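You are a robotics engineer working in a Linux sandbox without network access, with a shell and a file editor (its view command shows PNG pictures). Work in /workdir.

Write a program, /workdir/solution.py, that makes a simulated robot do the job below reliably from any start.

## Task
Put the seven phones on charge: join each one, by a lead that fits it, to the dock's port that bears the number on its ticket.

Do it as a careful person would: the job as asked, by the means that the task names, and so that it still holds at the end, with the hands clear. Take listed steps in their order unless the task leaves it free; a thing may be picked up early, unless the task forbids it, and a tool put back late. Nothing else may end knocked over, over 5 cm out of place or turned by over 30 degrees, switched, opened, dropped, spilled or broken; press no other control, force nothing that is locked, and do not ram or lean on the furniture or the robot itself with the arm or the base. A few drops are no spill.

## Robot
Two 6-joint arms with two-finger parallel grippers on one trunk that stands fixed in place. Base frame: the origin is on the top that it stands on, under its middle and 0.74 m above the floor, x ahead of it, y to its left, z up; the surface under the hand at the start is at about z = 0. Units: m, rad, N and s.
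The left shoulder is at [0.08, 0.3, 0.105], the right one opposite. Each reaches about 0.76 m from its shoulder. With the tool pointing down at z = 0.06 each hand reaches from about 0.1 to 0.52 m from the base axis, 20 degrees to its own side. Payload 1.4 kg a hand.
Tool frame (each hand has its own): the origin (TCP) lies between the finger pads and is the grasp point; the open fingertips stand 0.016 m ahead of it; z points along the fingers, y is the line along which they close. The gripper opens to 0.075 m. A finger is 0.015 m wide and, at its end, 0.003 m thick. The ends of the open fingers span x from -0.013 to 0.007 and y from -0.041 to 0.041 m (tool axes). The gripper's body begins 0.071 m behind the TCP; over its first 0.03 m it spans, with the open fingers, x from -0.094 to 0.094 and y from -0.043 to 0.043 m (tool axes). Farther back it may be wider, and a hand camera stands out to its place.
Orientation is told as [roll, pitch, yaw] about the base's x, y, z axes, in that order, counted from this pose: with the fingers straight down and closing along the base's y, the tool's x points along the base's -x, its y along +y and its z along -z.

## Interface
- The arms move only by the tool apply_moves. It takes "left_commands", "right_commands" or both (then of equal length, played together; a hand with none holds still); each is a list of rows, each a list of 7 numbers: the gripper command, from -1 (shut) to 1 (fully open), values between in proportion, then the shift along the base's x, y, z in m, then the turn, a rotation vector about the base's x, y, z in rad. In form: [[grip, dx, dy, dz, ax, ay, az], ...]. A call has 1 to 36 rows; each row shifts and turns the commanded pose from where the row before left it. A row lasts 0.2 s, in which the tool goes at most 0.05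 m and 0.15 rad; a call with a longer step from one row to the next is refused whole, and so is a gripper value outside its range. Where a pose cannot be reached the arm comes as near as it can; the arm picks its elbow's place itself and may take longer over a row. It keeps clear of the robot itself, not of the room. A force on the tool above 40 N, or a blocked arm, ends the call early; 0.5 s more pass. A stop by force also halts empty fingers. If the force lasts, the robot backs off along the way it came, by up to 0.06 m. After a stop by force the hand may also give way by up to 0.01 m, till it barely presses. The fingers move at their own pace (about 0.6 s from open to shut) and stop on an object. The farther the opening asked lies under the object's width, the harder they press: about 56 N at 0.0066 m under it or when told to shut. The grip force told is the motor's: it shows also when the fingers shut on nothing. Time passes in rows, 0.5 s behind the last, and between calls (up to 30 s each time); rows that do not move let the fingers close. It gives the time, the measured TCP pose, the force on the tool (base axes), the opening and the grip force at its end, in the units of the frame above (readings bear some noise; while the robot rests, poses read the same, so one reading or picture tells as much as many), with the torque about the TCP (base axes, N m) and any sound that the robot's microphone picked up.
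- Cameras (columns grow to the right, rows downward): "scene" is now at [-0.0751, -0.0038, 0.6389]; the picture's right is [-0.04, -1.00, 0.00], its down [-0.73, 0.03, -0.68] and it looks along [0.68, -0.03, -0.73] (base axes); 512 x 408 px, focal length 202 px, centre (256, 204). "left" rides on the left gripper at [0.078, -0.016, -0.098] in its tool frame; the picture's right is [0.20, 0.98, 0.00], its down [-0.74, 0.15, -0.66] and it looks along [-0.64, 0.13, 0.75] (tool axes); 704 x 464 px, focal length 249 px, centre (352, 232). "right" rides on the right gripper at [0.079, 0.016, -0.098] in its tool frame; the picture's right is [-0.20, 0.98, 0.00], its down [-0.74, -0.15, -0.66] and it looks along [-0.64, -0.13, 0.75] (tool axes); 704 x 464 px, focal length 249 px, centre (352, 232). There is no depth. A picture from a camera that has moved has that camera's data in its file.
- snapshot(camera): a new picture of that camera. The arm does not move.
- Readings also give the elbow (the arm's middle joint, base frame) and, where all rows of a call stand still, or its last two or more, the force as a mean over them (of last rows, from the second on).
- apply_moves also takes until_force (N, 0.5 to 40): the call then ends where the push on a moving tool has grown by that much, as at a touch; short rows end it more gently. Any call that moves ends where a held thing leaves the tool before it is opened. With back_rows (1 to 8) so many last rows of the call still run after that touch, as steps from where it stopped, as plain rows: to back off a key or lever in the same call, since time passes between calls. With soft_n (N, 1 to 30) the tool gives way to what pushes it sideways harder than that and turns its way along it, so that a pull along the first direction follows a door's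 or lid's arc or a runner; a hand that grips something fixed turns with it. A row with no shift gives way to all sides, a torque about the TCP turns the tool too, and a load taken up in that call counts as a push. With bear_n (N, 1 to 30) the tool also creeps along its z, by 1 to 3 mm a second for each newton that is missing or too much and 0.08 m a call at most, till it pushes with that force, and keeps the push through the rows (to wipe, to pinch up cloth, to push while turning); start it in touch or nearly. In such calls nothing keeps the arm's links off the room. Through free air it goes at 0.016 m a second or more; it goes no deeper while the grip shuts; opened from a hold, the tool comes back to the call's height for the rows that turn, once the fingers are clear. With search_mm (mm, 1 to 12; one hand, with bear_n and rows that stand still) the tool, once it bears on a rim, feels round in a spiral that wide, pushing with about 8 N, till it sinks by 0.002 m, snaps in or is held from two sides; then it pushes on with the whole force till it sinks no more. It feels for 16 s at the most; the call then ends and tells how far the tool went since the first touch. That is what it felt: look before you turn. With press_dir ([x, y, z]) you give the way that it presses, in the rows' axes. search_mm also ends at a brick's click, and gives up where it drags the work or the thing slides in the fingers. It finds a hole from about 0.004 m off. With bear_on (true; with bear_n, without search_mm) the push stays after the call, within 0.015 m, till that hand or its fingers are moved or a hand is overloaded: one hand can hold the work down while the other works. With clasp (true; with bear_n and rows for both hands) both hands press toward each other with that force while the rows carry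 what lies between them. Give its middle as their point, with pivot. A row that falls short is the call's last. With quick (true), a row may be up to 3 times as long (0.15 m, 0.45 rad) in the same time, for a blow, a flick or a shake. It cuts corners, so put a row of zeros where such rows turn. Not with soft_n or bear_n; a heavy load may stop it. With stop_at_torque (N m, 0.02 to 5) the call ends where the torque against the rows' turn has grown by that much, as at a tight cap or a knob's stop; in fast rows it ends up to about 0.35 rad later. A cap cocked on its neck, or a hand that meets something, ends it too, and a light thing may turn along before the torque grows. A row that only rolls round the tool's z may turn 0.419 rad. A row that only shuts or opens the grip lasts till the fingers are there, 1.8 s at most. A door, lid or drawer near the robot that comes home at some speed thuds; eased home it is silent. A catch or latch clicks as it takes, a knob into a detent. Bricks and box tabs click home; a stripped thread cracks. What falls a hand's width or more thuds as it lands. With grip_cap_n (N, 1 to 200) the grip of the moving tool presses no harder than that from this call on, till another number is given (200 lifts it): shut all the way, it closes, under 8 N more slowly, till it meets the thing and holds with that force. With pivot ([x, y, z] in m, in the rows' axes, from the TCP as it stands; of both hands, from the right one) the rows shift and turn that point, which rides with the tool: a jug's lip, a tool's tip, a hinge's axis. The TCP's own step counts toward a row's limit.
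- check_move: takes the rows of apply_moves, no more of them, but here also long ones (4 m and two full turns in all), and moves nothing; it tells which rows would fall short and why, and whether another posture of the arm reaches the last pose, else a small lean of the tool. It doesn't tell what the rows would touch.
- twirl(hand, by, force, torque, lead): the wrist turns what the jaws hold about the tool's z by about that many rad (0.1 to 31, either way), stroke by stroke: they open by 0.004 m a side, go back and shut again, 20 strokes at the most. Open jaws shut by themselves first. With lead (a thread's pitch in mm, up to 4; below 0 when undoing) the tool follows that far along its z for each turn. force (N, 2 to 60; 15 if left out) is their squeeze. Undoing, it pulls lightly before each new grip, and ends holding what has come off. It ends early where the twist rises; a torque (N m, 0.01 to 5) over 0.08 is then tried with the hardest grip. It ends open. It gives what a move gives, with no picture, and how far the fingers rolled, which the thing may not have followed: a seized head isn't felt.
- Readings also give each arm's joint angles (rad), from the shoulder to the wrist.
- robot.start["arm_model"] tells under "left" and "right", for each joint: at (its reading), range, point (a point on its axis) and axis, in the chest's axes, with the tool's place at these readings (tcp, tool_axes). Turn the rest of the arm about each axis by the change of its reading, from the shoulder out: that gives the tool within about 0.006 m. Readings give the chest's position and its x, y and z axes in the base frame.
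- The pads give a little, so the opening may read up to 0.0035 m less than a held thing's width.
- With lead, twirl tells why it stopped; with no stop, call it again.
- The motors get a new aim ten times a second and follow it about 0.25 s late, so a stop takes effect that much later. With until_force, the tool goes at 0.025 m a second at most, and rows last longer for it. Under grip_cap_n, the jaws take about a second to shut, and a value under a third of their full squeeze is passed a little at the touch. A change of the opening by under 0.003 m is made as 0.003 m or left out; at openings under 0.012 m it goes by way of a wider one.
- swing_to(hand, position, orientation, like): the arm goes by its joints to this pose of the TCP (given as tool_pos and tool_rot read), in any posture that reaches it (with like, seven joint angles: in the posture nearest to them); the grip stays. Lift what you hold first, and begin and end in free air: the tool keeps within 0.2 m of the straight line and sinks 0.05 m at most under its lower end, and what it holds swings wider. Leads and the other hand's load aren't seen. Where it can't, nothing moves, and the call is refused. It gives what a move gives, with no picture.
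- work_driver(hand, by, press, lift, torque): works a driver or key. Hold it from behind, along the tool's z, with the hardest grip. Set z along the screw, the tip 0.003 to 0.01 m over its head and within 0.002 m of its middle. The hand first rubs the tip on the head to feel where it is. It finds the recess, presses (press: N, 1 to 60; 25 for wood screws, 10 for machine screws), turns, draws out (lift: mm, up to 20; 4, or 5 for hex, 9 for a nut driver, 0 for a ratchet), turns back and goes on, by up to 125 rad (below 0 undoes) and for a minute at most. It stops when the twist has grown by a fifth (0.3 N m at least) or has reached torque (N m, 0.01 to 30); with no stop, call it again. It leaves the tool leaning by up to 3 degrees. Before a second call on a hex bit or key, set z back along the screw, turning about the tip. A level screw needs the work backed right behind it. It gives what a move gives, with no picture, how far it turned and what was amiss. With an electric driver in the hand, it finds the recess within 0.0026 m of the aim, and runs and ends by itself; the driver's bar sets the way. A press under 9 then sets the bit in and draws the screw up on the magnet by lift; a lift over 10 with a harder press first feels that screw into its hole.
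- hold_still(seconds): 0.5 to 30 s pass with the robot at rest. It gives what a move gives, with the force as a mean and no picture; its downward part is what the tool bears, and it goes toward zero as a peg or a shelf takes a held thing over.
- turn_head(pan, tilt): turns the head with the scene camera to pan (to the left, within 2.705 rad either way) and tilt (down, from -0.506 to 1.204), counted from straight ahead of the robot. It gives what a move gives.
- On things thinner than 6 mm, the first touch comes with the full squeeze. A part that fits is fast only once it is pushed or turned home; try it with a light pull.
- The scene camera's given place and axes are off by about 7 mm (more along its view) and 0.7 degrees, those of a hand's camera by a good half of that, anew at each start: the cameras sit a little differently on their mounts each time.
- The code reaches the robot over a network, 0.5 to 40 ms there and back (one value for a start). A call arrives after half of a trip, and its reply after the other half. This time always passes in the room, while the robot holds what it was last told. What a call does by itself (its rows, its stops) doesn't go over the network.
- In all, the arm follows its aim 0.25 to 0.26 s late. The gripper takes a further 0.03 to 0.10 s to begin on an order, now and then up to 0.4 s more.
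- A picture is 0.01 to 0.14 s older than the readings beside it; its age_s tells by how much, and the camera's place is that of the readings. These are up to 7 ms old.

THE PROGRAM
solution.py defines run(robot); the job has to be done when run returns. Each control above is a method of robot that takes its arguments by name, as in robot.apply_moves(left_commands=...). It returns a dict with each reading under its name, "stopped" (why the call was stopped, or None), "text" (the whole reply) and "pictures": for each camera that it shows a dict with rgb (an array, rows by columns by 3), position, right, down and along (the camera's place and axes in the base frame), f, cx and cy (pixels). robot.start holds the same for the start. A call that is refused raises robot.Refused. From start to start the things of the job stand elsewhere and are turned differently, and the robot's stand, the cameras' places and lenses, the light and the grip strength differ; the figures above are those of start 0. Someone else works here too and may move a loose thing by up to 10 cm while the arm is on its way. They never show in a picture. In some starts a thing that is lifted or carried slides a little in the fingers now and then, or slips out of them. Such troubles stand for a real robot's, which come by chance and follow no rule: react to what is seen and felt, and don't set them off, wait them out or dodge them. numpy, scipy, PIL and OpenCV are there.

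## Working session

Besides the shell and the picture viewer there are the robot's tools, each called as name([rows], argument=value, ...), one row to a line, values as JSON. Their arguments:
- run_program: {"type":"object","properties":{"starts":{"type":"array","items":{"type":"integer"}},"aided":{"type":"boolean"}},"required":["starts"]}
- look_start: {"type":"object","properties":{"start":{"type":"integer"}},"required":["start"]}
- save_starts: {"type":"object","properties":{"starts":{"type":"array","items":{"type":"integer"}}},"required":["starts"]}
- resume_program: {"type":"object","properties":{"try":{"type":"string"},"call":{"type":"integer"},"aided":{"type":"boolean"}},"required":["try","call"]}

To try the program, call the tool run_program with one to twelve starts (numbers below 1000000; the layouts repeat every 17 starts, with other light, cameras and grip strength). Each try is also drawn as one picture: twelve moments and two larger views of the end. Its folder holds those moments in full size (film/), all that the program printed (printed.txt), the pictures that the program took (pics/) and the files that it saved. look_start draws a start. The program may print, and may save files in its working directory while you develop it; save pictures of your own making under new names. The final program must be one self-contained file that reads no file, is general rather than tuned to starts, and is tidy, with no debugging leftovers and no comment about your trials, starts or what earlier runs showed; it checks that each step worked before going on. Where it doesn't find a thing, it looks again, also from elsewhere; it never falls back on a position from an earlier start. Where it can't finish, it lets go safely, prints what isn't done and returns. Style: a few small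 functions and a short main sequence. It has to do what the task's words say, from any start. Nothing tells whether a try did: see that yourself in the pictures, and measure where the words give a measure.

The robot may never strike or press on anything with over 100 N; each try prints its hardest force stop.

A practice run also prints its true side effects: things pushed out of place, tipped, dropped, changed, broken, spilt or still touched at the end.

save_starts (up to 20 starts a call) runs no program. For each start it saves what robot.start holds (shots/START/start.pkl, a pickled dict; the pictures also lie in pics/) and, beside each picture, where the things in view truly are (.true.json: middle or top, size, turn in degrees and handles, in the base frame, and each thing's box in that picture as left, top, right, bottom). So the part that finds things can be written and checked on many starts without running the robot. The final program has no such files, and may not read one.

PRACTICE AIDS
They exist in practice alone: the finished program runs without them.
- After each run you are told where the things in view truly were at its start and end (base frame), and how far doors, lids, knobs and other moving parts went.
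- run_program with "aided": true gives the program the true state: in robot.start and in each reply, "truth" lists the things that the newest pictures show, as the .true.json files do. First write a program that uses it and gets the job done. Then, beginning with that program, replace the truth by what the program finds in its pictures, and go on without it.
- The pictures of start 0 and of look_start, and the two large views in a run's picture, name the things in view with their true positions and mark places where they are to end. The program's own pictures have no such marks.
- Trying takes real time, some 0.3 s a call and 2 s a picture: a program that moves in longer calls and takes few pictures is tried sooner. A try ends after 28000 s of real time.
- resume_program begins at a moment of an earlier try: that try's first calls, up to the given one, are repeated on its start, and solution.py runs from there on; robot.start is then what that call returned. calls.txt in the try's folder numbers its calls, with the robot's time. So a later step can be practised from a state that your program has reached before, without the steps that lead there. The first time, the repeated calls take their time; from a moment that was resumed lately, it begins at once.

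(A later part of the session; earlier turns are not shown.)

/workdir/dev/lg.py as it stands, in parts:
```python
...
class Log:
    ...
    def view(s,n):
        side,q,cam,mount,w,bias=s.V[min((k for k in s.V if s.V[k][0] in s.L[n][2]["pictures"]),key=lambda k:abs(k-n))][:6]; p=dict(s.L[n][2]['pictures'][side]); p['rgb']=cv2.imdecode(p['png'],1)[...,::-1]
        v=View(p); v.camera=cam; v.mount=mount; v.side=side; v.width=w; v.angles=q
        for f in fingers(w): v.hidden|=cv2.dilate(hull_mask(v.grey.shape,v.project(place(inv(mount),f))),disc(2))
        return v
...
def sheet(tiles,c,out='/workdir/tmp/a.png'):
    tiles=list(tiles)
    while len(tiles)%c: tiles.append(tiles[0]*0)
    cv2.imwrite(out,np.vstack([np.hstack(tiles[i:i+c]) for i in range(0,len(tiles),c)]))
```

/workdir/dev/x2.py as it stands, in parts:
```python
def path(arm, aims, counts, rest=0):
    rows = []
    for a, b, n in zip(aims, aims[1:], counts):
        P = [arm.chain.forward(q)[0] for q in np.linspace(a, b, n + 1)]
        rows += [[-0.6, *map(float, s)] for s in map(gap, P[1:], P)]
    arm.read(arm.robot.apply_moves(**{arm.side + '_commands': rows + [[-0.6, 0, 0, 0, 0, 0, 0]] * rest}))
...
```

```bash
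cd /workdir && sed -n 1,420p p2.py
```

```text
# ---------------------------------------------------------------- the arms

JOINTS = [0, 1, 3, 4, 5, 6]
STIFFNESS = np.array([80, 80, 80, 10, 10, 10.0])
FULL_OPENING = 0.075
TRAVEL_Z = 0.105
FIRST_DOUBT = np.diag([0.05] * 6 + [0.01] * 3) ** 2


def hand_at(tip, yaw=0.0, tilt=0.2):
    """The tool's pose with the fingertips at that point, leaning forward by the tilt."""
    return pose(tip, (0, 0, yaw)) @ pose(turn=(0, -tilt, 0)) @ DOWN @ shift(z=-0.016)


class Chain:
    """An arm's kinematics in the base frame."""

    def __init__(self, start, side):
        model, chest = start["arm_model"][side], np.array(start["chest position"])
        self.rest, self.limits, points, axes = (np.array(model[key])[JOINTS] for key in ("at", "range", "point", "axis"))
        self.points, self.axes = points + chest, axes / norm(axes, axis=1, keepdims=True)
        self.tool = pose(model["tcp"] + chest, turn_of(np.array(model["tool_axes"]).T))

    def forward(self, angles, held=np.eye(4)):
        """The pose of what the tool holds, and its Jacobian."""
        T, points, axes = np.eye(4), [], []
        for point, axis, angle in zip(self.points, self.axes, angles - self.rest):
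            points.append(place(T, point))
            axes.append(T[:3, :3] @ axis)
            T = T @ pose(point, axis * angle) @ shift(*-point)
        T = T @ self.tool @ held
        return T, np.hstack([np.cross(axes, T[:3, 3] - points), axes]).T

    def inverse(self, goal, angles):
        for _ in range(40):
            T, jacobian = self.forward(angles)
            step = solve(jacobian.T @ jacobian + 1e-5 * np.eye(6), jacobian.T @ gap(goal, T))
            angles = angles + step / max(1, abs(step).max() / 0.3)
            if abs(step).max() < 1e-5:
                break
        return angles


class Arm:
    """An arm that learns from each picture of the dock how far its joints truly lie from their readings."""

    def __init__(self, robot, side, dock):
        self.robot, self.side, self.dock = robot, side, dock
        self.sign = 1 if side == "left" else -1
        self.chain = Chain(robot.start, side)
        self.angles = self.chain.rest
        self.given_mount = self.mount = inv(self.chain.tool) @ View(robot.start["pictures"][side]).camera
        self.bias, self.doubt = np.zeros(9), FIRST_DOUBT.copy()
        self.opening, self.snapped = FULL_OPENING, False
        self.read(robot.start)

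    def read(self, reply):
        turn = Rotation.from_euler("xyz", reply[self.side + "_tool_rot"]).as_rotvec()
        angles = self.chain.inverse(pose(reply[self.side + "_tool_pos"], turn) @ DOWN, self.angles)
        self.doubt[:6, :6] += np.diag(0.002 ** 2 + (0.02 * (angles - self.angles)) ** 2)
        self.angles, self.width = angles, reply[self.side + "_grip_width"]
        self.stopped = bool(reply.get("stopped")) or "out of reach" in reply.get("text", "")
        self.snapped |= "snap" in reply.get("text", "")
        for line in extra(reply): note("!!", self.side, line[:170])  # dev

    def base(self):
        return inv(self.dock.pose) @ shift(*self.bias[6:])

    def tool(self):
        return self.base() @ self.chain.forward(self.angles + self.bias[:6])[0]

    def jacobian(self, angles, held):
        """How what the tool holds moves with the joints and with the base's place, in the dock's axes."""
        jacobian = np.hstack([self.chain.forward(angles + self.bias[:6], held)[1], np.eye(6, 3)])
        return np.kron(np.eye(2), self.base()[:3, :3]) @ jacobian

    def angles_for(self, tool):
        return self.chain.inverse(inv(self.base()) @ tool, self.chain.rest) - self.bias[:6]

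    def reaches(self, tool):
        angles = self.angles_for(tool)
        miss = gap(tool, self.base() @ self.chain.forward(angles + self.bias[:6])[0])
        low, high = self.chain.limits.T
        return norm(miss) < 1e-3 and (angles > low + (0.1, 0.1, 0.45, 0.1, 0.2, 0.1)).all() and (angles < high - 0.1).all()

    def send(self, path, pace=0.035, rest=1):
        """Shift the command in straight lines as from the pose of the first joint readings through the others."""
        grip, rows = 2 * self.opening / FULL_OPENING - 1, []
        poses = [self.chain.forward(angles)[0] for angles in path]
        for step in map(gap, poses[1:], poses):
            count = 1 + int(max(norm(step[:3]), norm(step[3:]) / 3.5) / pace)
            rows += [[grip, *map(float, step / count)]] * count
        rows += [[grip] + [0.0] * 6] * rest
        for first in range(0, len(rows), 36):
            self.read(self.robot.apply_moves(**{self.side + "_commands": rows[first:first + 36]}))
            if self.stopped:
                break

    def move(self, *tools, **how):
        self.send([self.angles, *map(self.angles_for, tools)], **how)

    def grip(self, opening):
        self.opening = opening
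        self.send([])

    def raised(self, tool):
        """The pose at travelling height over this one, drawn back from the phones."""
        x, _, z = place(tool, (0, 0, 0.016))
        return shift(min(0, -0.05 - x), 0, max(0, TRAVEL_Z - z)) @ tool

    def travel(self, *tools):
        self.move(self.raised(self.tool()), self.raised(tools[0]), *tools)

    def park(self):
        spot = inv(self.dock.pose) @ hand_at((0.25, 0.33 * self.sign, 0.17), tilt=0.3)
        if norm(gap(spot, self.tool())[:3]) > 0.04:
            self.move(*[self.raised(self.tool())] * int(self.tool()[2, 3] < 0.09), spot)

    def snapshot(self):
        view = View(self.robot.snapshot(camera=self.side)["pictures"][self.side])
        self.angles = view.angles = self.chain.inverse(view.camera @ inv(self.given_mount), self.angles)
        return view

    def locate(self, view):
        """Place the view's camera by the dock, and correct the joints' bias by it as a Kalman filter does."""
        def attempt(doubt, search):
            view.camera, expected = guess, slope @ doubt @ slope.T + spread(0.0002, 0.0005)
            search(view, edges)
            left, share = fit_camera(view, edges, guess, expected)
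            gain = doubt @ slope.T @ inv(expected)
            return share, view.camera, self.bias + gain @ gap(view.camera, guess), doubt - gain @ (expected - left) @ gain.T

        for part in [PALM, *fingers(self.width)]:
            view.hide(place(inv(self.mount), part))
        guess = self.base() @ self.chain.forward(view.angles + self.bias[:6], self.mount)[0]
        slope, edges = self.jacobian(view.angles, self.mount), self.dock.edges(guess[2, 3])
        best = (0.45, guess, self.bias, self.doubt)
        for doubt, search, margin in ((self.doubt, aim_camera, 0), (self.doubt + FIRST_DOUBT, search_camera, 0.05)):
            if best[0] < GOOD_FIT and (fit := attempt(doubt, search))[0] > best[0] + margin:
                best = fit
                if margin: note("  wide search")  # dev
        view.camera, self.bias, self.doubt = best[1:]
        note("  look", self.side, round(best[0], 2), show(gap(view.camera, guess)))  # dev
        keep(self, view)  # dev
        return view

    def look(self):
        return self.locate(self.snapshot())

    def calibrate(self, views):
        """Find the camera's true place on the hand from where it sees the open fingertips."""
        view, brightest = views[0], np.max([view.grey for view in views], 0)
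        rows, sides = [], []
        for side in (1, -1):
            tip = (SEEN_TIP + (0, self.width / 2, 0)) * (1, side, 1)
            around = view.project(place(inv(self.given_mount), tip)) + grid(span(-30, 30), span(-45, 25)) / MM
            patch = sample(brightest, around)
            labels = cv2.connectedComponents(np.uint8(patch < np.percentile(patch, (5, 60)).mean()))[1]
            finger = around[labels == 1 + np.bincount(labels[:, 0], minlength=2)[1:].argmax()]
            end = finger[finger[:, 1] > finger[:, 1].max() - 2].mean(0)
            ray = self.given_mount[:3, :3] @ np.r_[(end - view.centre) / view.focal, 1]
            rows.append(np.eye(3) - np.outer(ray, ray) / (ray @ ray))
            sides.append(rows[-1] @ tip)
        self.mount = pose(solve(sum(rows), sum(sides)), turn_of(self.given_mount))
        note("mount", self.side, show(gap(self.mount, self.given_mount)))  # dev

    def outline(self, tool, opening):
        """Points all over the fingers, the gripper's body and the camera."""
        blades = [np.linspace(finger[:8], finger[4:], 8).reshape(-1, 2, 2, 3) for finger in fingers(opening)]
        parts = [np.linspace(blade[:, 0], blade[:, 1], 6) for blade in blades]
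        parts.append(grid(span(-80, 10, 15), span(-50, 50, 10), span(-71, -101, 15)))
        parts.append(place(self.mount, grid(span(-22, 22, 11), span(-22, 22, 11), span(-25, 0, 12.5))))
        return place(tool, np.vstack([part.reshape(-1, 3) for part in parts]))


# ---------------------------------------------------------------- plugging in

# Spots round the socket's mouth at which the pin is tried, as y and z.
PECKS = MM * np.array([(0, 0), (0, 0), (0, -1.8), (0, 1.8), (-2, 0), (2, 0), (0, 0)])
# Ever harder pushes: how far the command leads the hand, and the push's lean in y and z, which frees a pin that binds.
PUSHES = [(0.04, 0, 0), (0.066, 0, 0), (0.086, 0, 0), (0.103, 0, 0), (0.107, 0, -0.15), (0.107, 0.15, -0.05),
          (0.107, -0.15, -0.05), (0.111, 0, -0.3), (0.113, 0, 0)]


class Thrust:
    """Strokes of a held plug at its socket. Each takes the same run-up, so that friction holds
    the joints back by the same amount every time, and that amount can be learnt."""

    def __init__(self, arm, pin, socket):
        self.arm, self.pin, self.socket = arm, pin, socket
        self.aim, self.mouth = arm.angles, arm.angles_for(socket @ inv(pin))
        self.jacobian = arm.jacobian(self.mouth, pin)[:, :6]

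    def at(self, x, y=0.0, z=0.0):
        """The joints' aim that brings the pin to this place, counted from the socket's mouth."""
        return self.mouth + solve(self.jacobian, (x, y, z, 0, 0, 0))

    def strain(self, lead, *lean):
        """How far beyond their places the soft joints must aim to push the pin straight ahead."""
        give = (1, *lean) @ self.jacobian[:3] / STIFFNESS
        return give * lead / norm(self.arm.chain.forward(self.mouth)[1][:3] @ give)

    def go(self, *path):
        """Take the joints' aim along this path; gives where the pin is then seen."""
        self.arm.send([self.aim, *path], pace=0.006, rest=0)
        self.aim = self.arm.angles if self.arm.stopped else path[-1]
        self.arm.look()
        note("   go", round(1e3 * norm(gap(self.arm.chain.forward(path[-1])[0], self.arm.chain.forward(self.arm.angles)[0])[:3])), show(gap(self.arm.tool() @ self.pin, self.socket)), "true", true_gap(self.socket), force_now(self.arm))  # dev
        return gap(self.arm.tool() @ self.pin, self.socket)

    def practise(self):
        """Make strokes that end short of the socket, till two of them end where they should."""
        hits, x = 0, -0.012
        for _ in range(7):
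            error = self.go(self.at(x - 0.02), self.at(x)) - (x, 0, 0, 0, 0, 0)
            hits = hits + 1 if norm(error[:3]) < 2.5 * MM else 0
            self.mouth, x = self.mouth - solve(self.jacobian, error) / (1 + 0.7 * hits), -0.006
            if hits == 2 or self.arm.stopped or norm(error[:3]) > 0.025:
                break
        return hits > 0

    def press(self, spot, length):
        """Touch at this spot, and push harder and harder while the pin sinks in; tells whether it snapped home."""
        self.arm.snapped, strain = False, self.strain(0.012, 0, 0)
        approach = [self.at(x, *spot) for x in MM * np.array([-20, -3, 0, 3])]
        seen = [self.go(*approach, approach[-1] + strain)[:3]]
        for push in PUSHES:
            stalled = len(seen) > 2 and seen[-1][0] < min(seen[-3][0] + 0.6 * MM, seen[0][0] + 2 * MM)
            if self.arm.snapped or self.arm.stopped or stalled:
                break
            strain = self.strain(*push)
            seen.append(self.go(self.at(*seen[-1] + (2 * MM, 0, 0)) + strain)[:3])
        if not self.arm.stopped:
            self.go(*(self.at(*seen[-1]) + share * strain for share in (0.7, 0.4, 0.1)))
        return self.arm.snapped


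def holds(arm, kind):
    return abs(arm.width + 1.1 * MM - KINDS[kind].width) < 0.9 * MM


def carry(arm, *tools):
    """Move in short legs; where the lead holds the hand back, slacken it and give False."""
    lag = np.zeros(6)
    for tool in tools:
        start = arm.tool()
        whole = gap(tool, start)
        for share in np.linspace(0, 1, 2 + int(norm(whole[:3]) / 0.04))[1:]:
            goal = nudge(start, share * whole)
            arm.move(goal, pace=0.02, rest=0)
            lag += gap(goal, arm.tool())
            note("   lag", show(lag))  # dev
            if arm.stopped:
                return False
            if norm(lag[:3]) > 0.025:
                arm.move(nudge(arm.tool(), -lag))
                return False
    return True


def nose_height(view, plug, kind, colour):
    """How far above its expected place the top front edge of a plug shows against the table.
    The plug's pose is given in the camera's frame."""
    heights = span(-9, 19)
    strip = sample(view.rgb, view.project(place(plug, grid(0, span(-2, 2), KINDS[kind].height / 2 + heights))))
    table = np.median(view.rgb[len(view.rgb) // 2::4, ::4], axis=(0, 1))
    shades = np.log((np.maximum(strip.mean(0), 0) + 8) / (table + 8))
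    windows = np.lib.stride_tricks.sliding_window_view(shades, 25, axis=0)
    step = (windows[..., 8:12].mean(2) - windows[..., 13:17].mean(2)) @ np.log(0.55 * np.array(COLOURS[colour]))
    bare = 1 / (1 + (windows[..., 16:].std(1).mean(1) / 0.04) ** 4)
    return heights[12 + np.argmax(step * bare * (1 + np.exp(-(heights[12:-12] / MM - 1) ** 2 / 12)))]


def plug_in(arm, held, plug):
    """Carry the held plug to its socket, check on the way how it sits in the fingers, and seat it."""
    length, y = KINDS[plug.kind].pin, plug.socket[1, 3]
    if not carry(arm, shift(-0.015, 0, 0.035) @ arm.tool(), hand_at((-0.1, y, 0.045), tilt=0.3)):
        return False
    view = arm.look()
    height = nose_height(view, inv(arm.mount) @ held, plug.kind, plug.colour)
    note("  nose", round(height * 1000, 1), "width", arm.width, "true", true_held(arm, held))  # dev
    if abs(height - MM) > 3.5 * MM or not holds(arm, plug.kind):
        return False
    pin = held @ shift(length, 0.4 * MM * arm.sign, 0.8 * height + 0.7 * MM)
    if not carry(arm, shift(-0.04, 0, 0.004) @ plug.socket @ inv(pin)):
        return False
    arm.look()
    thrust = Thrust(arm, pin, plug.socket)
    for count, spot in enumerate(PECKS):
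        if not holds(arm, plug.kind) or (count == 0 or arm.stopped) and not thrust.practise():
            break
        note("  peck", spot * 1000)  # dev
        if thrust.press(spot, length):
            return True
    return False


def let_go(arm):
    arm.grip(arm.width + 0.011)
    arm.move(shift(-0.015, 0, 0.03) @ arm.tool(), rest=0)


# ---------------------------------------------------------------- the job

Grasp = namedtuple("Grasp", "arm twist tilt direct")


class Plug:
    """One end of a lead."""

    def __init__(self, colour, kind):
        self.colour, self.kind = colour, kind
        self.pose = self.socket = None
        self.distance, self.roundness, self.weight = np.inf, 0.0, 1e-9
        self.seated, self.tries = False, 0

    def hand(self, grasp, height, at=None):
        """The tool's pose for gripping this plug, where it lies or at another place."""
        at = self.pose if at is None else at
        back = KINDS[self.kind].length - (0.003 if grasp.direct else 0.01)
        return hand_at(np.r_[place(at, (-back, 0, 0))[:2], height], heading(at) + grasp.twist, grasp.tilt)


class Job:
    def __init__(self, robot):
        self.robot, self.dock = robot, Dock()
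        self.arms = [Arm(robot, side, self.dock) for side in ("left", "right")]
        self.wide = {colour: Plug(colour, "wide") for colour in COLOURS}
        self.small = {colour: Plug(colour, "slim") for colour in COLOURS}
        self.ports = None

    def use(self, arm):
        self.arms[arm is self.arms[0]].park()
        return arm

    def arm_near(self, x, y):
        return self.arms[int(place(self.dock.pose, (x, y, 0))[1] < 0)]

    def take_in(self, view, wanted):
        """Note where the view shows loose plugs of these colours; gives those plugs."""
        for y, kind in self.dock.filled.items():
            view.hide(place(inv(view.camera) @ socket_pose(kind, y), corners(-KINDS[kind].length, 0, *KINDS[kind][1:3])))
        table, found = TableMap(view), []
        if len(wanted) > 1:
            self.map = table
        for seen in table.sightings(wanted):
            plug = (self.wide if seen.kind == "wide" else self.small)[seen.colour]
            note("    saw", seen.colour, seen.kind, flat(seen.pose), round(seen.roundness), round(seen.distance * 1000), off(seen), np.round(DEBUG["quality"], 1))  # dev
            if plug.seated or plug in found:
                continue
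            weight = (0.02 + abs(place(inv(seen.pose), table.eye)[1])) ** -2
            plug.roundness += weight * seen.roundness
            plug.weight += weight
            if seen.distance < max(plug.distance, 0.3):
                plug.pose, plug.distance = seen.pose, seen.distance
                found.append(plug)
        return found

    def overlook(self, x, y):
        arm = self.use(self.arm_near(x, y))
        arm.opening = FULL_OPENING
        arm.travel(hand_at((np.clip(x, -0.23, -0.11), y, TRAVEL_Z)))
        return arm

    def survey(self):
        """Find the dock, read its sockets and tickets and find the leads; looks again from elsewhere if need be."""
        for arm in self.arms:
            arm.park()
        scene = View(self.robot.snapshot(camera="scene")["pictures"]["scene"], 1)
        self.dock.pose = find_dock(scene, self.dock.edges())
        note("dock", flat(self.dock.pose))  # dev
        views = []
        for x in (-0.17, -0.22, -0.13):
            for arm in self.arms:
                shots = []
                for y in np.linspace(0.29 * arm.sign, 0.03 * arm.sign - self.dock.pose[1, 3], 4):
                    self.use(arm).travel(hand_at((x, y, TRAVEL_Z)))
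                    shots.append(arm.snapshot())
                arm.calibrate(shots)
                for view in shots[::-1]:
                    views.append(arm.locate(view))
                    self.take_in(view, COLOURS)
            kinds = [read_socket(views, y) for y in PHONE_Y]
            if all(kinds):
                self.dock.kinds, self.ports = kinds, read_tickets(views, kinds)
            note(kinds, self.ports)  # dev
            if self.ports is not None and all(plug.pose is not None for plug in self.plugs()):
                break
        return self.ports is not None

    def plugs(self):
        return [*self.wide.values(), *self.small.values()]

    def assign(self):
        """Give each phone a lead that fits it and lies near; leads that are plugged in stay."""
        cost = np.zeros((len(COLOURS), len(PHONE_Y)))
        for row, wide, small in zip(cost, self.wide.values(), self.small.values()):
            row -= small.roundness / small.weight * (np.array(self.dock.kinds) == "round")
            for plug, ys in ((wide, self.ports), (small, PHONE_Y)):
                if plug.seated:
                    row += 1e6 * abs(ys - plug.socket[1, 3])
                elif plug.pose is not None:
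                    row += (ys - plug.pose[1, 3]) ** 2
        for colour, phone in zip(COLOURS, linear_sum_assignment(cost)[1]):
            self.small[colour].kind = self.dock.kinds[phone]
            self.small[colour].socket = socket_pose(self.dock.kinds[phone], PHONE_Y[phone])
            self.wide[colour].socket = socket_pose("wide", self.ports[phone])

    def find(self, plug):
        """Look for the plug where it last lay, then all over the table."""
        x, y = (plug.socket if plug.pose is None else plug.pose)[:2, 3]
        others = sorted(grid((-0.14, -0.26), span(-350, 350, 100)).reshape(-1, 2), key=lambda spot: norm(spot - (x, y)))
        return any(plug in self.take_in(self.overlook(*spot).look(), COLOURS) for spot in [(x - 0.04, y), *others])

    def choose_grasp(self, plug):
        """A grasp by which the plug can go into its socket; failing that, one by which it can be laid elsewhere."""
        first = self.arm_near(*(plug.pose + plug.socket)[:2, 3] / 2)
        arms = sorted(self.arms, key=lambda arm: arm is not first)
```

```bash
cd /workdir && sed -n 420,520p p2.py; cat dev/trail.py; cat build.sh; cat dev/lg.py; cat dev/ed.py; cat tmp/sum.py
```

```text
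        arms = sorted(self.arms, key=lambda arm: arm is not first)
        grasps = [Grasp(arm, 0, tilt, True) for tilt in (0.72, 0.5)[:1 + (plug.kind != "wide")] for arm in arms]
        grasps += [Grasp(arm, about + twist, tilt, False) for twist in (0, 0.3, -0.3, 0.6, -0.6, 0.9, -0.9)
                   for about in (0, np.pi) for tilt in (0.3, 0.72) for arm in arms]
        for grasp in grasps:
            hand = plug.hand(grasp, 0)
            needed = [hand, grasp.arm.raised(hand)] + [plug.hand(grasp, plug.socket[2, 3], plug.socket)] * grasp.direct
            if self.dock.clearance(grasp.arm.outline(hand, 0.03)) > 0.003 and all(map(grasp.arm.reaches, needed)):
                return grasp
        return None

    def pick(self, plug, grasp):
        """Grip the plug; gives its pose in the tool's frame, or None."""
        arm = self.use(grasp.arm)
        arm.opening = KINDS[plug.kind].width + 0.012 + 0.025 * abs(np.sin(grasp.twist))
        arm.travel(plug.hand(grasp, 0.04))
        before = plug.pose
        if plug not in self.take_in(arm.look(), [plug.colour]) or norm(gap(plug.pose, before)[:3]) > 0.012:
            return None
        change = inv(before) @ plug.pose
        plug.pose = before @ pose(change[:3, 3] * (0.15, 0.6, 0), turn_of(change) / 2)
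        arm.move(plug.hand(grasp, 0.015))
        arm.look()
        arm.move(plug.hand(grasp, 0.001), pace=0.003, rest=0)
        arm.grip(0)
        arm.look()
        held = inv(arm.tool() @ DOWN) @ shift(z=KINDS[plug.kind].height / 2 - plug.pose[2, 3]) @ plug.pose
        note("  held", show(gap(held, np.eye(4))), "width", arm.width, "tip z", place(arm.tool(), (0, 0, 0.016))[2].round(4))  # dev
        return DOWN @ pose(held[:3, 3] * (1, 0, 1), turn_of(held) * (0, 1, 0))

    def lay_down(self, plug, grasp):
        """Put what the hand holds on a free spot on the way to its socket, pointing at the dock if it can."""
        arm = grasp.arm
        arm.move(shift(min(0, -0.06 - arm.tool()[0, 3]), 0, 0.002) @ arm.tool(), pace=0.02)
        spots = grid(span(-150, -90, 15), arm.tool()[1, 3] + span(-150, 150, 10)).reshape(-1, 2)
        costs = self.map.clutter(spots + (0.01, 0)) + norm(spots - (-0.1, plug.socket[1, 3]), axis=1)
        yaws = [0] if np.cos(grasp.twist) > 0 else np.array([1.4, 1.1, 0.8]) * -np.sign(heading(plug.pose))
        hands = (hand_at((*spot, 0.004), yaw, grasp.tilt) for spot in spots[costs.argsort()] for yaw in yaws)
        hand = next(filter(arm.reaches, hands))
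        note("  lay", flat(hand @ shift(z=0.016) @ DOWN))  # dev
        carry(arm, shift(z=max(0, 0.05 - arm.tool()[2, 3])) @ arm.tool(), shift(z=0.025) @ hand)
        arm.move(shift(z=hand[2, 3] - arm.tool()[2, 3]) @ arm.tool(), pace=0.004)

    def connect(self, plug):
        """One try at getting the plug into its socket."""
        plug.tries += 1
        focus(plug)  # dev
        if not self.find(plug):
            return
        self.assign()
        grasp = self.choose_grasp(plug)
        note("==", plug.colour, plug.kind, "try", plug.tries, flat(plug.pose), "to", flat(plug.socket), grasp and (grasp.arm.side, *grasp[1:]))  # dev
        held = grasp and self.pick(plug, grasp)
        if held is None:
            return
        if grasp.direct and holds(grasp.arm, plug.kind) and plug_in(grasp.arm, held, plug):
            plug.seated = True
            self.dock.filled[plug.socket[1, 3]] = plug.kind
            note("SEATED", plug.colour, plug.kind)  # dev
        elif grasp.arm.width > 0.002:
            self.lay_down(plug, grasp)
        let_go(grasp.arm)

    def nuisance(self, plug):
        """How much plugging this one in now would drag its other end and cover the plugs that still lie loose."""
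        mate = (self.small if plug.kind == "wide" else self.wide)[plug.colour]
        if plug.pose is None or mate.pose is None:
            return 10
        y, mate_y = plug.socket[1, 3], (mate.socket if mate.seated else mate.pose)[1, 3]
        xs, ys = np.reshape([other.pose[:2, 3] for other in self.plugs()
                             if other is not plug and not other.seated and other.pose is not None], (-1, 2)).T
        beneath = np.exp(-((ys - y) / 0.04) ** 2) * (0.3 + 2 * np.exp(-(xs / 0.06) ** 2))
        crossed = (ys - y) * (ys - mate_y) < 0
        return beneath.sum() + 0.3 * crossed.sum() + (not mate.seated) * (0.1 + 8 * max(0, abs(y - mate_y) - 0.06))

    def next_plug(self):
        """The loose plug to try next; one that failed twice waits for the others."""
        loose = [plug for plug in self.plugs() if not plug.seated and plug.tries < 6]
        return min(loose, key=lambda plug: (plug.tries // 2, -plug.tries, self.nuisance(plug)), default=None)


def run(robot):
    robot = recorded(robot)  # dev
    job = Job(robot)
    if job.survey():
        job.assign()
        while plug := job.next_plug():
            job.connect(plug)
            if robot.n > BUDGET: break  # dev
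    for y in (0.264, 0.088, -0.088, -0.264): job.overlook(-0.13, y).look()  # dev
    for arm in job.arms:
        arm.park()
    for plug in job.plugs():
        if not plug.seated:
            print(f"Not done: the {plug.kind} plug of the {plug.colour} lead is not in.")
    note("END", sum(plug.seated for plug in job.plugs()), "\n" * 3000)  # dev


import os, sys, pickle, time  # dev
sys.path.insert(0, '/workdir/dev')
from rec import Rec
np.set_printoptions(suppress=True, linewidth=220, precision=1)
G = {}
def recorded(robot):
    G['r'] = Rec(robot); G['f'] = open('views.pkl', 'wb'); G['t'] = 0; G['d'] = []
    return G['r']
def note(*a):
    if 'r' not in G: return
    print(G['r'].n, f"{G['t']:.0f}s", *[' '.join(str(x).split()).replace('[ ', '[').replace(' ]', ']') if isinstance(x, np.ndarray) else x for x in a], flush=True)
def show(d): return np.r_[d[:3] * 1000, np.degrees(d[3:])]
def flat(T): return np.rint(np.r_[T[:2, 3] * 1000, np.degrees(heading(T))]).astype(int)
def keep(arm, view):
    if 'f' in G: pickle.dump((G['r'].n, arm.side, view.angles, view.camera, arm.mount, arm.width, arm.bias), G['f']); G['f'].flush()
def focus(plug): G['plug'] = plug
def truth_of(colour, wide):
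    for t in G['r'].last.get('truth') or []:
        w = t['name'].split()
        if w[-1] == 'plug' and w[0] == colour and (w[1] == 'wide') == wide:
            k = KINDS[w[1]]
            return pose(t['centre'], (0, 0, np.radians(t['yaw'] + 90))) @ pose(turn=(0, np.radians(90 - t['tilt']), 0)) @ shift((k.length - k.pin) / 2)
def true_dock(): return shift(0.4582, np.median(G['d'] or [0]))
def off(seen):
    T = truth_of(seen.colour, seen.kind == 'wide') if 'r' in G else None
    if T is None: return ''
    if 'plug' not in G: G['d'].append(T[1, 3] - seen.pose[1, 3])
    d = inv(T) @ true_dock() @ seen.pose
    return np.r_[d[:2, 3] * 1000, np.degrees(heading(d))]
def true_gap(mouth):
    p = G['plug']; T = truth_of(p.colour, p.kind == 'wide')
    return None if T is None else show(gap(inv(true_dock()) @ T @ shift(KINDS[p.kind].pin), mouth))
def restore(robot, d, n):
    import re
    robot = recorded(robot); first = pickle.load(open(f'/workdir/runs/{d}/log.pkl', 'rb'))[2]
    for p in first['pictures'].values(): p['rgb'] = cv2.imdecode(p['png'], 1)[..., ::-1]
    robot.start = first; job = Job(robot); r = robot.hold_still(seconds=0.5)
    for arm in job.arms: arm.read(r)
    text = open(f'/workdir/runs/{d}/printed.txt').read()
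    x, y, a = map(float, re.search(r'dock \[(.*?)\]', text).group(1).split()); job.dock.pose = pose((x * MM, y * MM, 0), (0, 0, 0.025 * round(np.radians(a) / 0.025)))
    job.dock.kinds = ['slim', 'slim', 'round', 'slim', 'slim', 'round', 'slim']; job.ports = PORT_Y[[1, 0, 4, 2, 6, 5, 7]]
    G['d'] = [round((y + 10) / 100) * 0.1 - 0.0103]
    with open(f'/workdir/runs/{d}/views.pkl', 'rb') as f:
        while True:
            try: r = pickle.load(f)
            except Exception: break
            if r[0] <= n:
                arm = job.arms[r[1] == 'right']; arm.mount, arm.bias = r[4], r[6]; arm.doubt = np.diag([0.005] * 6 + [0.002] * 3) ** 2
    for arm in job.arms: arm.opening = 0 if arm.width < 0.016 else arm.width
    h = [l for l in text.split('\n') if ' held ' in l and int(l.split()[0]) <= n]
    if h:
        v = np.array(re.search(r'\[(.*?)\]', h[-1]).group(1).split(), float); G['held'] = DOWN @ pose(v[:3] * (MM, 0, MM), (0, np.radians(v[4]), 0))
    return robot, job
BUDGET = 850
def force_now(arm): return np.array(G['F'][arm.side + '_wrist_force'])
def true_held(arm, held):
    p = G['plug']; T = truth_of(p.colour, p.kind == 'wide')
    return None if T is None else show(gap(inv(arm.tool() @ held) @ inv(true_dock()) @ T, np.eye(4)))
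def extra(r):
    G['F'] = r; G['t'] = r['t']
    return [] if r['t'] == 0 else [l for l in r['text'].split('\n') if not l.startswith(('t:', 'left_', 'right_', 'chest', 'head', 'left joints', 'right joints', 'stops so'))]
cd /workdir
if [ "$1" = final ]; then cat p1.py p2.py | grep -v '# dev$' > solution.py; else cat p1.py p2.py dev/trail.py > solution.py; fi
python -c "import solution"
import sys,pickle; sys.path.insert(0,'/workdir/dev'); sys.path.insert(0,'/workdir')
from rec import load
import solution as S
from solution import *
class Log:
    def __init__(s,d):
        s.L=load(f'/workdir/runs/{d}/log.pkl',False); s.V={}; s.text=open(f'/workdir/runs/{d}/printed.txt').read().split('\n')
        with open(f'/workdir/runs/{d}/views.pkl','rb') as f:
            while True:
                try: r=pickle.load(f)
                except Exception: break
                s.V[r[0]]=r[1:]
    def view(s,n):
        side,q,cam,mount,w,bias=s.V[min((k for k in s.V if s.V[k][0] in s.L[n][2]["pictures"]),key=lambda k:abs(k-n))][:6]; p=dict(s.L[n][2]['pictures'][side]); p['rgb']=cv2.imdecode(p['png'],1)[...,::-1]
        v=View(p); v.camera=cam; v.mount=mount; v.side=side; v.width=w; v.angles=q
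        for f in fingers(w): v.hidden|=cv2.dilate(hull_mask(v.grey.shape,v.project(place(inv(mount),f))),disc(2))
        return v
    def true(s,n,colour,wide):
        for t in s.L[n][2].get('truth') or []:
            w=t['name'].split()
            if w[-1]=='plug' and w[0]==colour and (w[1]=='wide')==wide:
                k=KINDS[w[1]]
                return pose(t['centre'],(0,0,np.radians(t['yaw']+90)))@pose(turn=(0,np.radians(90-t['tilt']),0))@shift((k.length-k.pin)/2)
    def jobs(s):
        for part in '\n'.join(s.text).split(' == ')[1:]:
            L=part.split('\n'); yield L[0].split()[:2],L
def crop(v,centre,r=(40,35),k=4,txt=''):
    x,y=np.int32(centre); im=np.pad(v.rgb,((200,200),(200,200),(0,0)))[200+y-r[1]:200+y+r[1],200+x-r[0]:200+x+r[0]]
    im=cv2.resize(np.uint8(255*(im/255)**.7),None,fx=k,fy=k,interpolation=cv2.INTER_CUBIC)[...,::-1].copy()
    cv2.putText(im,txt,(3,14),0,.5,(0,255,255),1); return im
def sheet(tiles,c,out='/workdir/tmp/a.png'):
    tiles=list(tiles)
    while len(tiles)%c: tiles.append(tiles[0]*0)
    cv2.imwrite(out,np.vstack([np.hstack(tiles[i:i+c]) for i in range(0,len(tiles),c)]))
class Ed:
    def __init__(s,f): s.f='/workdir/'+f; s.s=open(s.f).read()
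    def __enter__(s): return s
    def __exit__(s,e,*a):
        if e is None: open(s.f,'w').write(s.s)
    def rep(s,a,b):
        assert s.s.count(a)==1,(s.s.count(a),a)
        s.s=s.s.replace(a,b)
    def cut(s,a,b,new):
        i=s.s.index(a); j=s.s.index(b,i) if b else len(s.s); s.s=s.s[:i]+new+s.s[j:]
import re,sys,glob,numpy as np
def arrs(l): return [np.array(x.replace(',',' ').split(),float) for x in re.findall(r'\[([-\d\. ,e]+)\]',l)]
quiet='-q' in sys.argv
for d in sorted(sum([glob.glob(f'runs/{a}' if 'start' in a else f'runs/{a}_start*') for a in sys.argv[1:] if a[0]!='-'],[])):
    T=open(d+'/printed.txt').read(); out=[]; prev=None
    for m,part in zip(re.findall(r'(\d+) \d+s == ',T),T.split(' == ')[1:]):
        L=part.split('\n'); w=L[0].split(); a=arrs(L[0]); g=L[0].split('] ')[-1]
        s=f"{w[0][:4]}{w[1][0].upper()}"
        if not a: s+=' '+' '.join(w[2:])
        else: s+='(%d,%d,%d)'%tuple(a[0])+('NOGRASP' if g=='None' else '' if 'True' in g else 'ind'+re.sub(r"[()' ]|False|eft|ight",'',g)[:12])
        if 'None' not in g and ' held ' not in part and a: s+=' unseen'
        for l in L:
            if ' held ' in l:
                wd=float(l.split('width')[1].split()[0])*1e3; z=float(l.split('tip z')[1].split()[0])*1e3
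                if z>4.8 or abs(wd-{'w':14.8,'s':11.2,'r':8}[w[1][0]])>.35: s+=f' w{wd:.1f}z{z:.1f}'
            if ' nose ' in l and abs(float(l.split()[3])-1)>1.6: t=arrs(l); s+=' n'+l.split()[3]+(f'/t{t[0][2]:.1f}p{t[0][4]:.0f}' if t else '')
            if ' lag ' in l and np.linalg.norm(arrs(l)[0][:3])>20: s+=' LAG%d'%np.linalg.norm(arrs(l)[0][:3])
            if '!!' in l and 'heard: snap' not in l: s+=' !'+l.split()[0]+('blk' if 'blocked' in l else 'reach' if 'reach' in l else 'FORCE' if 'force' in l else l.split('!!')[1][6:40])
            if ' lay ' in l: s+=' lay'
            if ' tug' in l: s+=' tug'
        p=part.count(' peck '); s+=f' p{p}' if p>1 or p and 'SEATED' not in part else ''
        s+=' OK' if 'SEATED' in part else ''
        if quiet and re.fullmatch(r'\S+( p2)? OK',s): s=s.split('(')[0]+'+'; out.append(s); prev=None; continue
        k=re.sub(r'\(.*?\)','',s)
        if k==prev: out[-1]+='"'
        else: out.append(m+':'+s)
        prev=k
    e=re.search(r'(\d+) \d+s END (\d+)',T)
    print(d[5:],e and f'END {e.group(2)} in {e.group(1)}',' | '.join(out).replace('+ | ','+ '))
```

```bash
cd /workdir && ls runs | tail; ls runs/018*/ | head -30; python tmp/sum.py 018 -q
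```

```text
016_start9
017_start0
018_start1
018_start2
018_start3
018_start4
018_start5
018_start6
018_start7
018_start8
runs/018_start1/:
calls.txt
film
film.png
log.pkl
pics
printed.txt
solution.py
views.pkl

runs/018_start2/:
calls.txt
film
film.png
log.pkl
pics
printed.txt
solution.py
views.pkl

runs/018_start3/:
calls.txt
film
film.png
log.pkl
pics
printed.txt
solution.py
views.pkl

018_start1 END 8 in 966 23:redW(-37,341,-13) p3 OK | greyR+ 115:greyW(-130,170,30) w14.6z6.2 OK | 151:blueS(-24,87,25)indr,-0.3,0.72, lay | 168:blueS(-82,-25,-47) unseen | 173:redS(-60,306,62) n2.8/t1.9p1 OK | whitS+ 250:whitW(-27,418,32) n4.0/t0.3p1 p7 OK | blacS+ 398:yellW(-27,-68,-15) !436reach !460reach !462reach lay !466reach LAG39 !467reach !470reach !472reach p3 | 511:blacW(-116,37,2) !546blk OK | 551:greeS(-72,-209,13) !586reach !610reach !634reach !658reach !682reach !706reach !730reach lay p7 | 749:greeS(-84,-254,13) n3.0 !783reach !813reach !837reach !861reach !885reach !915reach !939reach lay p7
018_start2 END 12 in 774 yellW+ yellR+ whitS+ whitW+ 171:redW(-42,123,-45) p6 OK | redS+ blacS+ 321:blacW(-26,-6,-7) !353blk p2 OK | blueS+ 413:greyW(-32,77,-15) unseen" | greeS+ 457:greeW(-70,-280,-20) w2.2z3.6 lay !468 heard: pop LAG23 | 473:greeW(-41,-326,-15) !506reach OK | blueW+ 634:greyW(-32,77,-15) unseen""" | 750:greyR(-127,106,25) unseen"
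018_start3 END 10 in 828 whitS+ whitW+ redS+ 137:redW(-95,191,-8) w0.0z6.0 | 148:redW(-53,232,24) unseen | yellR+ blacW+ blacS+ 377:greeW(-50,-256,15) w14.6z6.4 lay p7 | 463:greeS(-42,-295,22) n4.0 p6 OK | 541:blueW(-33,11,10) p4 OK | blueS+ 634:greyW(-11,68,-65)NOGRASP" | greyR+ 674:redW(-44,240,28) unseen" | 725:yellW(-35,-98,103)NOGRASP | 727:greeW(-70,-359,-70)indr,0,0.3, unseen" | 736:greyW(-10,68,-50)NOGRASP" | 740:redW(-43,241,28) unseen" | 749:greeW(-70,-359,-70)indr,0,0.3, unseen | 753:greeW(-70,-359,-70)indr,0,0.3, w16.1z1.4 lay | 773:yellW(-35,-99,103)NOGRASP | 816:greyW(-11,68,-52)NOGRASP"
018_start4 END 11 in 694 whitW+ blueS+ yellR+ 131:greeW(-55,-243,7) !161blk OK | 166:greeS(-28,-274,40)NOGRASP" | redS+ 279:whitS(-131,223,-58) n3.8/t0.6p-3 OK | 316:blacW(-38,-78,-23) unseen" | yellW+ blueW+ 395:greyW(-51,96,-10) !413heard: pop OK | 436:greyR(-41,66,53)indl,-0.6,0.72, lay | greyR+ blacS+ 597:greeS(-28,-274,40)NOGRASP" | 601:blacW(-37,-78,-17)NOGRASP" | 677:greeS(-28,-274,40)NOGRASP" | 681:blacW(-38,-78,-17)NOGRASP"
018_start5 END 8 in 678 whitS+ blacS+ yellW+ yellR+ 201:blacW(-15,-77,-10)NOGRASP" | 206:redS(-42,176,7) p4 OK | 264:redW(-46,215,7)indl,-0.3,0.72, lay | 282:redW(-111,361,55) unseen | blueS+ greyR+ 424:blueW(-24,38,5)NOGRASP" | greeS+ 463:greeW(-25,-300,-40)NOGRASP" | 468:greyW(-31,140,15)NOGRASP" | 473:greeW(-25,-299,-40)NOGRASP" | 549:blacW(-15,-78,-13)NOGRASP" | 554:redW(-110,360,53) unseen" | 562:greyW(-31,140,15)NOGRASP" | 567:blueW(-24,38,5)NOGRASP" | 571:greeW(-25,-299,-38)NOGRASP" | 647:blacW(-16,-77,-13)NOGRASP" | 652:redW(-110,360,53) unseen" | 660:greyW(-31,139,13)NOGRASP" | 665:blueW(-25,39,7)NOGRASP"
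018_start6 END 11 in 816 whitS+ whitW+ 93:redW(-38,197,0)indl,-0.9,0.72, lay | redW+ 145:redS(-46,158,-7)indl,0.9,0.72, w0.7z2.7 | 156:redS(-29,167,10)NOGRASP | blacS+ yellW+ yellR+ blacW+ greeS+ greeW+ 379:greyW(-30,72,-5) lay !495heard: pop p7 | greyW+ greyR+ 575:blueS(-84,-10,-40) unseen" | 643:blueW(-82,-9,-43) unseen | 648:redS(-29,167,10)NOGRASP" | 653:blueS(-97,-34,-15) unseen" | 764:redS(-29,167,10)NOGRASP" | 769:blueS(-85,-11,-45) unseen" | 789:blueW(-82,-9,-43) unseen"
018_start7 END 8 in 656 whitS+ redS+ 92:greeW(-97,-276,-17) !122blk OK | 127:greeS(-22,-329,10)NOGRASP" | greyR+ 167:whitW(-60,341,32) n4.5/t-0.3p-1 lay | 188:whitW(-58,222,7) unseen | yellR+ blueS+ blacW+ 378:greyW(-17,94,-13)NOGRASP" | 383:blacS(-58,-121,58)indr,-0.6,0.3, lay | blacS+ 433:yellW(-20,-107,65)NOGRASP" | 437:blueW(-18,22,-5)NOGRASP" | 441:greeS(-14,-337,-22)NOGRASP" | 445:yellW(-20,-107,65)NOGRASP" | 526:greyW(-17,94,-13)NOGRASP" | 531:blueW(-17,22,-5)NOGRASP" | 536:whitW(-58,226,7) unseen" | 545:greeS(-14,-338,-22)NOGRASP" | 549:yellW(-20,-107,62)NOGRASP" | 630:greyW(-17,94,-13)NOGRASP" | 635:blueW(-18,22,-5)NOGRASP" | 640:whitW(-58,226,5) unseen"
018_start8 END 10 in 515 redS+ 59:whitW(-76,286,15) unseen" | greyR+ blacS+ yellW+ yellR+ 217:blacW(-19,-58,0)NOGRASP" | greeS+ 257:greeW(-32,-312,-47)NOGRASP" | 262:redW(-74,183,-75)indl,0,0.3, lay | 278:redW(-127,170,-65) !306blk !322blk p2 OK | 327:whitS(-66,247,15) unseen | 331:whitS(-66,247,15) w11.0z4.9 OK | 368:blueS(-36,-25,-25) p4 OK | 426:blueW(-17,24,-10)NOGRASP" | 430:greyW(-18,111,-5)NOGRASP" | 435:greeW(-34,-312,-50)NOGRASP" | whitW+ 477:blacW(-19,-58,0)NOGRASP" | 481:blueW(-17,25,-10)NOGRASP" | 485:greyW(-18,111,-5)NOGRASP" | 490:greeW(-34,-312,-50)NOGRASP" | 495:blacW(-19,-58,0)NOGRASP" | 499:blueW(-17,24,-10)NOGRASP" | 503:greyW(-18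,111,-5)NOGRASP"
```

View /workdir/runs/018_start5/film.png

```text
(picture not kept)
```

```bash
cd /workdir && cat dev/rec.py; cat > tmp/w1.py <<'EOF'
import sys; sys.path.insert(0,'/workdir/dev')
from lg import *
d=sys.argv[1]; lg=Log(d)
ks=[k for k in range(len(lg.L)) if lg.L[k][2].get('pictures') and ('left' in lg.L[k][2]['pictures'] or 'right' in lg.L[k][2]['pictures']) and k>0]
print(ks[:10],ks[-4:])
sel=[ks[1],ks[3],ks[5],ks[7]] if len(sys.argv)>2 else ks[-4:]
tiles=[]
for k in sel:
    v=lg.view(k); tiles.append(np.uint8(255*(v.rgb/255)**.7)[...,::-1].copy())
sheet(tiles,2)
EOF
bash build.sh; python tmp/w1.py 018_start5
```

```text
import pickle, time, numpy as np
class Rec:
    """Wraps the robot and logs every call, without pixels."""
    def __init__(s,robot):
        s._r=robot; s.start=robot.start; s.Refused=robot.Refused; s._f=open('log.pkl','wb'); s.n=0
        s._dump('start',{},robot.start)
    def _dump(s,name,k,r):
        rr={a:b for a,b in r.items() if a!='pictures'}
        rr['pictures']={c:{a:b for a,b in p.items() if a!='rgb'} for c,p in r.get('pictures',{}).items()}
        import cv2
        for c,p in r.get('pictures',{}).items():
            rr['pictures'][c]['png']=cv2.imencode('.png',p['rgb'][...,::-1],[cv2.IMWRITE_PNG_COMPRESSION,1])[1]
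        rr['wall']=time.time()
        pickle.dump((name,k,rr),s._f); s._f.flush()
    def __getattr__(s,name):
        def f(*a,**k):
            r=getattr(s._r,name)(*a,**k); s.n+=1; s._dump(name,k,r); s.last=r; return r
        return f
def load(path,decode=True):
    import cv2
    L=[]
    with open(path,'rb') as f:
        while True:
            try: L.append(pickle.load(f))
            except Exception: break
    if decode:
        for n,k,r in L:
            for c,p in r.get('pictures',{}).items():
                if 'png' in p: p['rgb']=np.ascontiguousarray(cv2.imdecode(p.pop('png'),1)[...,::-1])
    return L
[5, 7, 9, 11, 14, 16, 18, 20, 23, 25] [670, 672, 675, 677]
```

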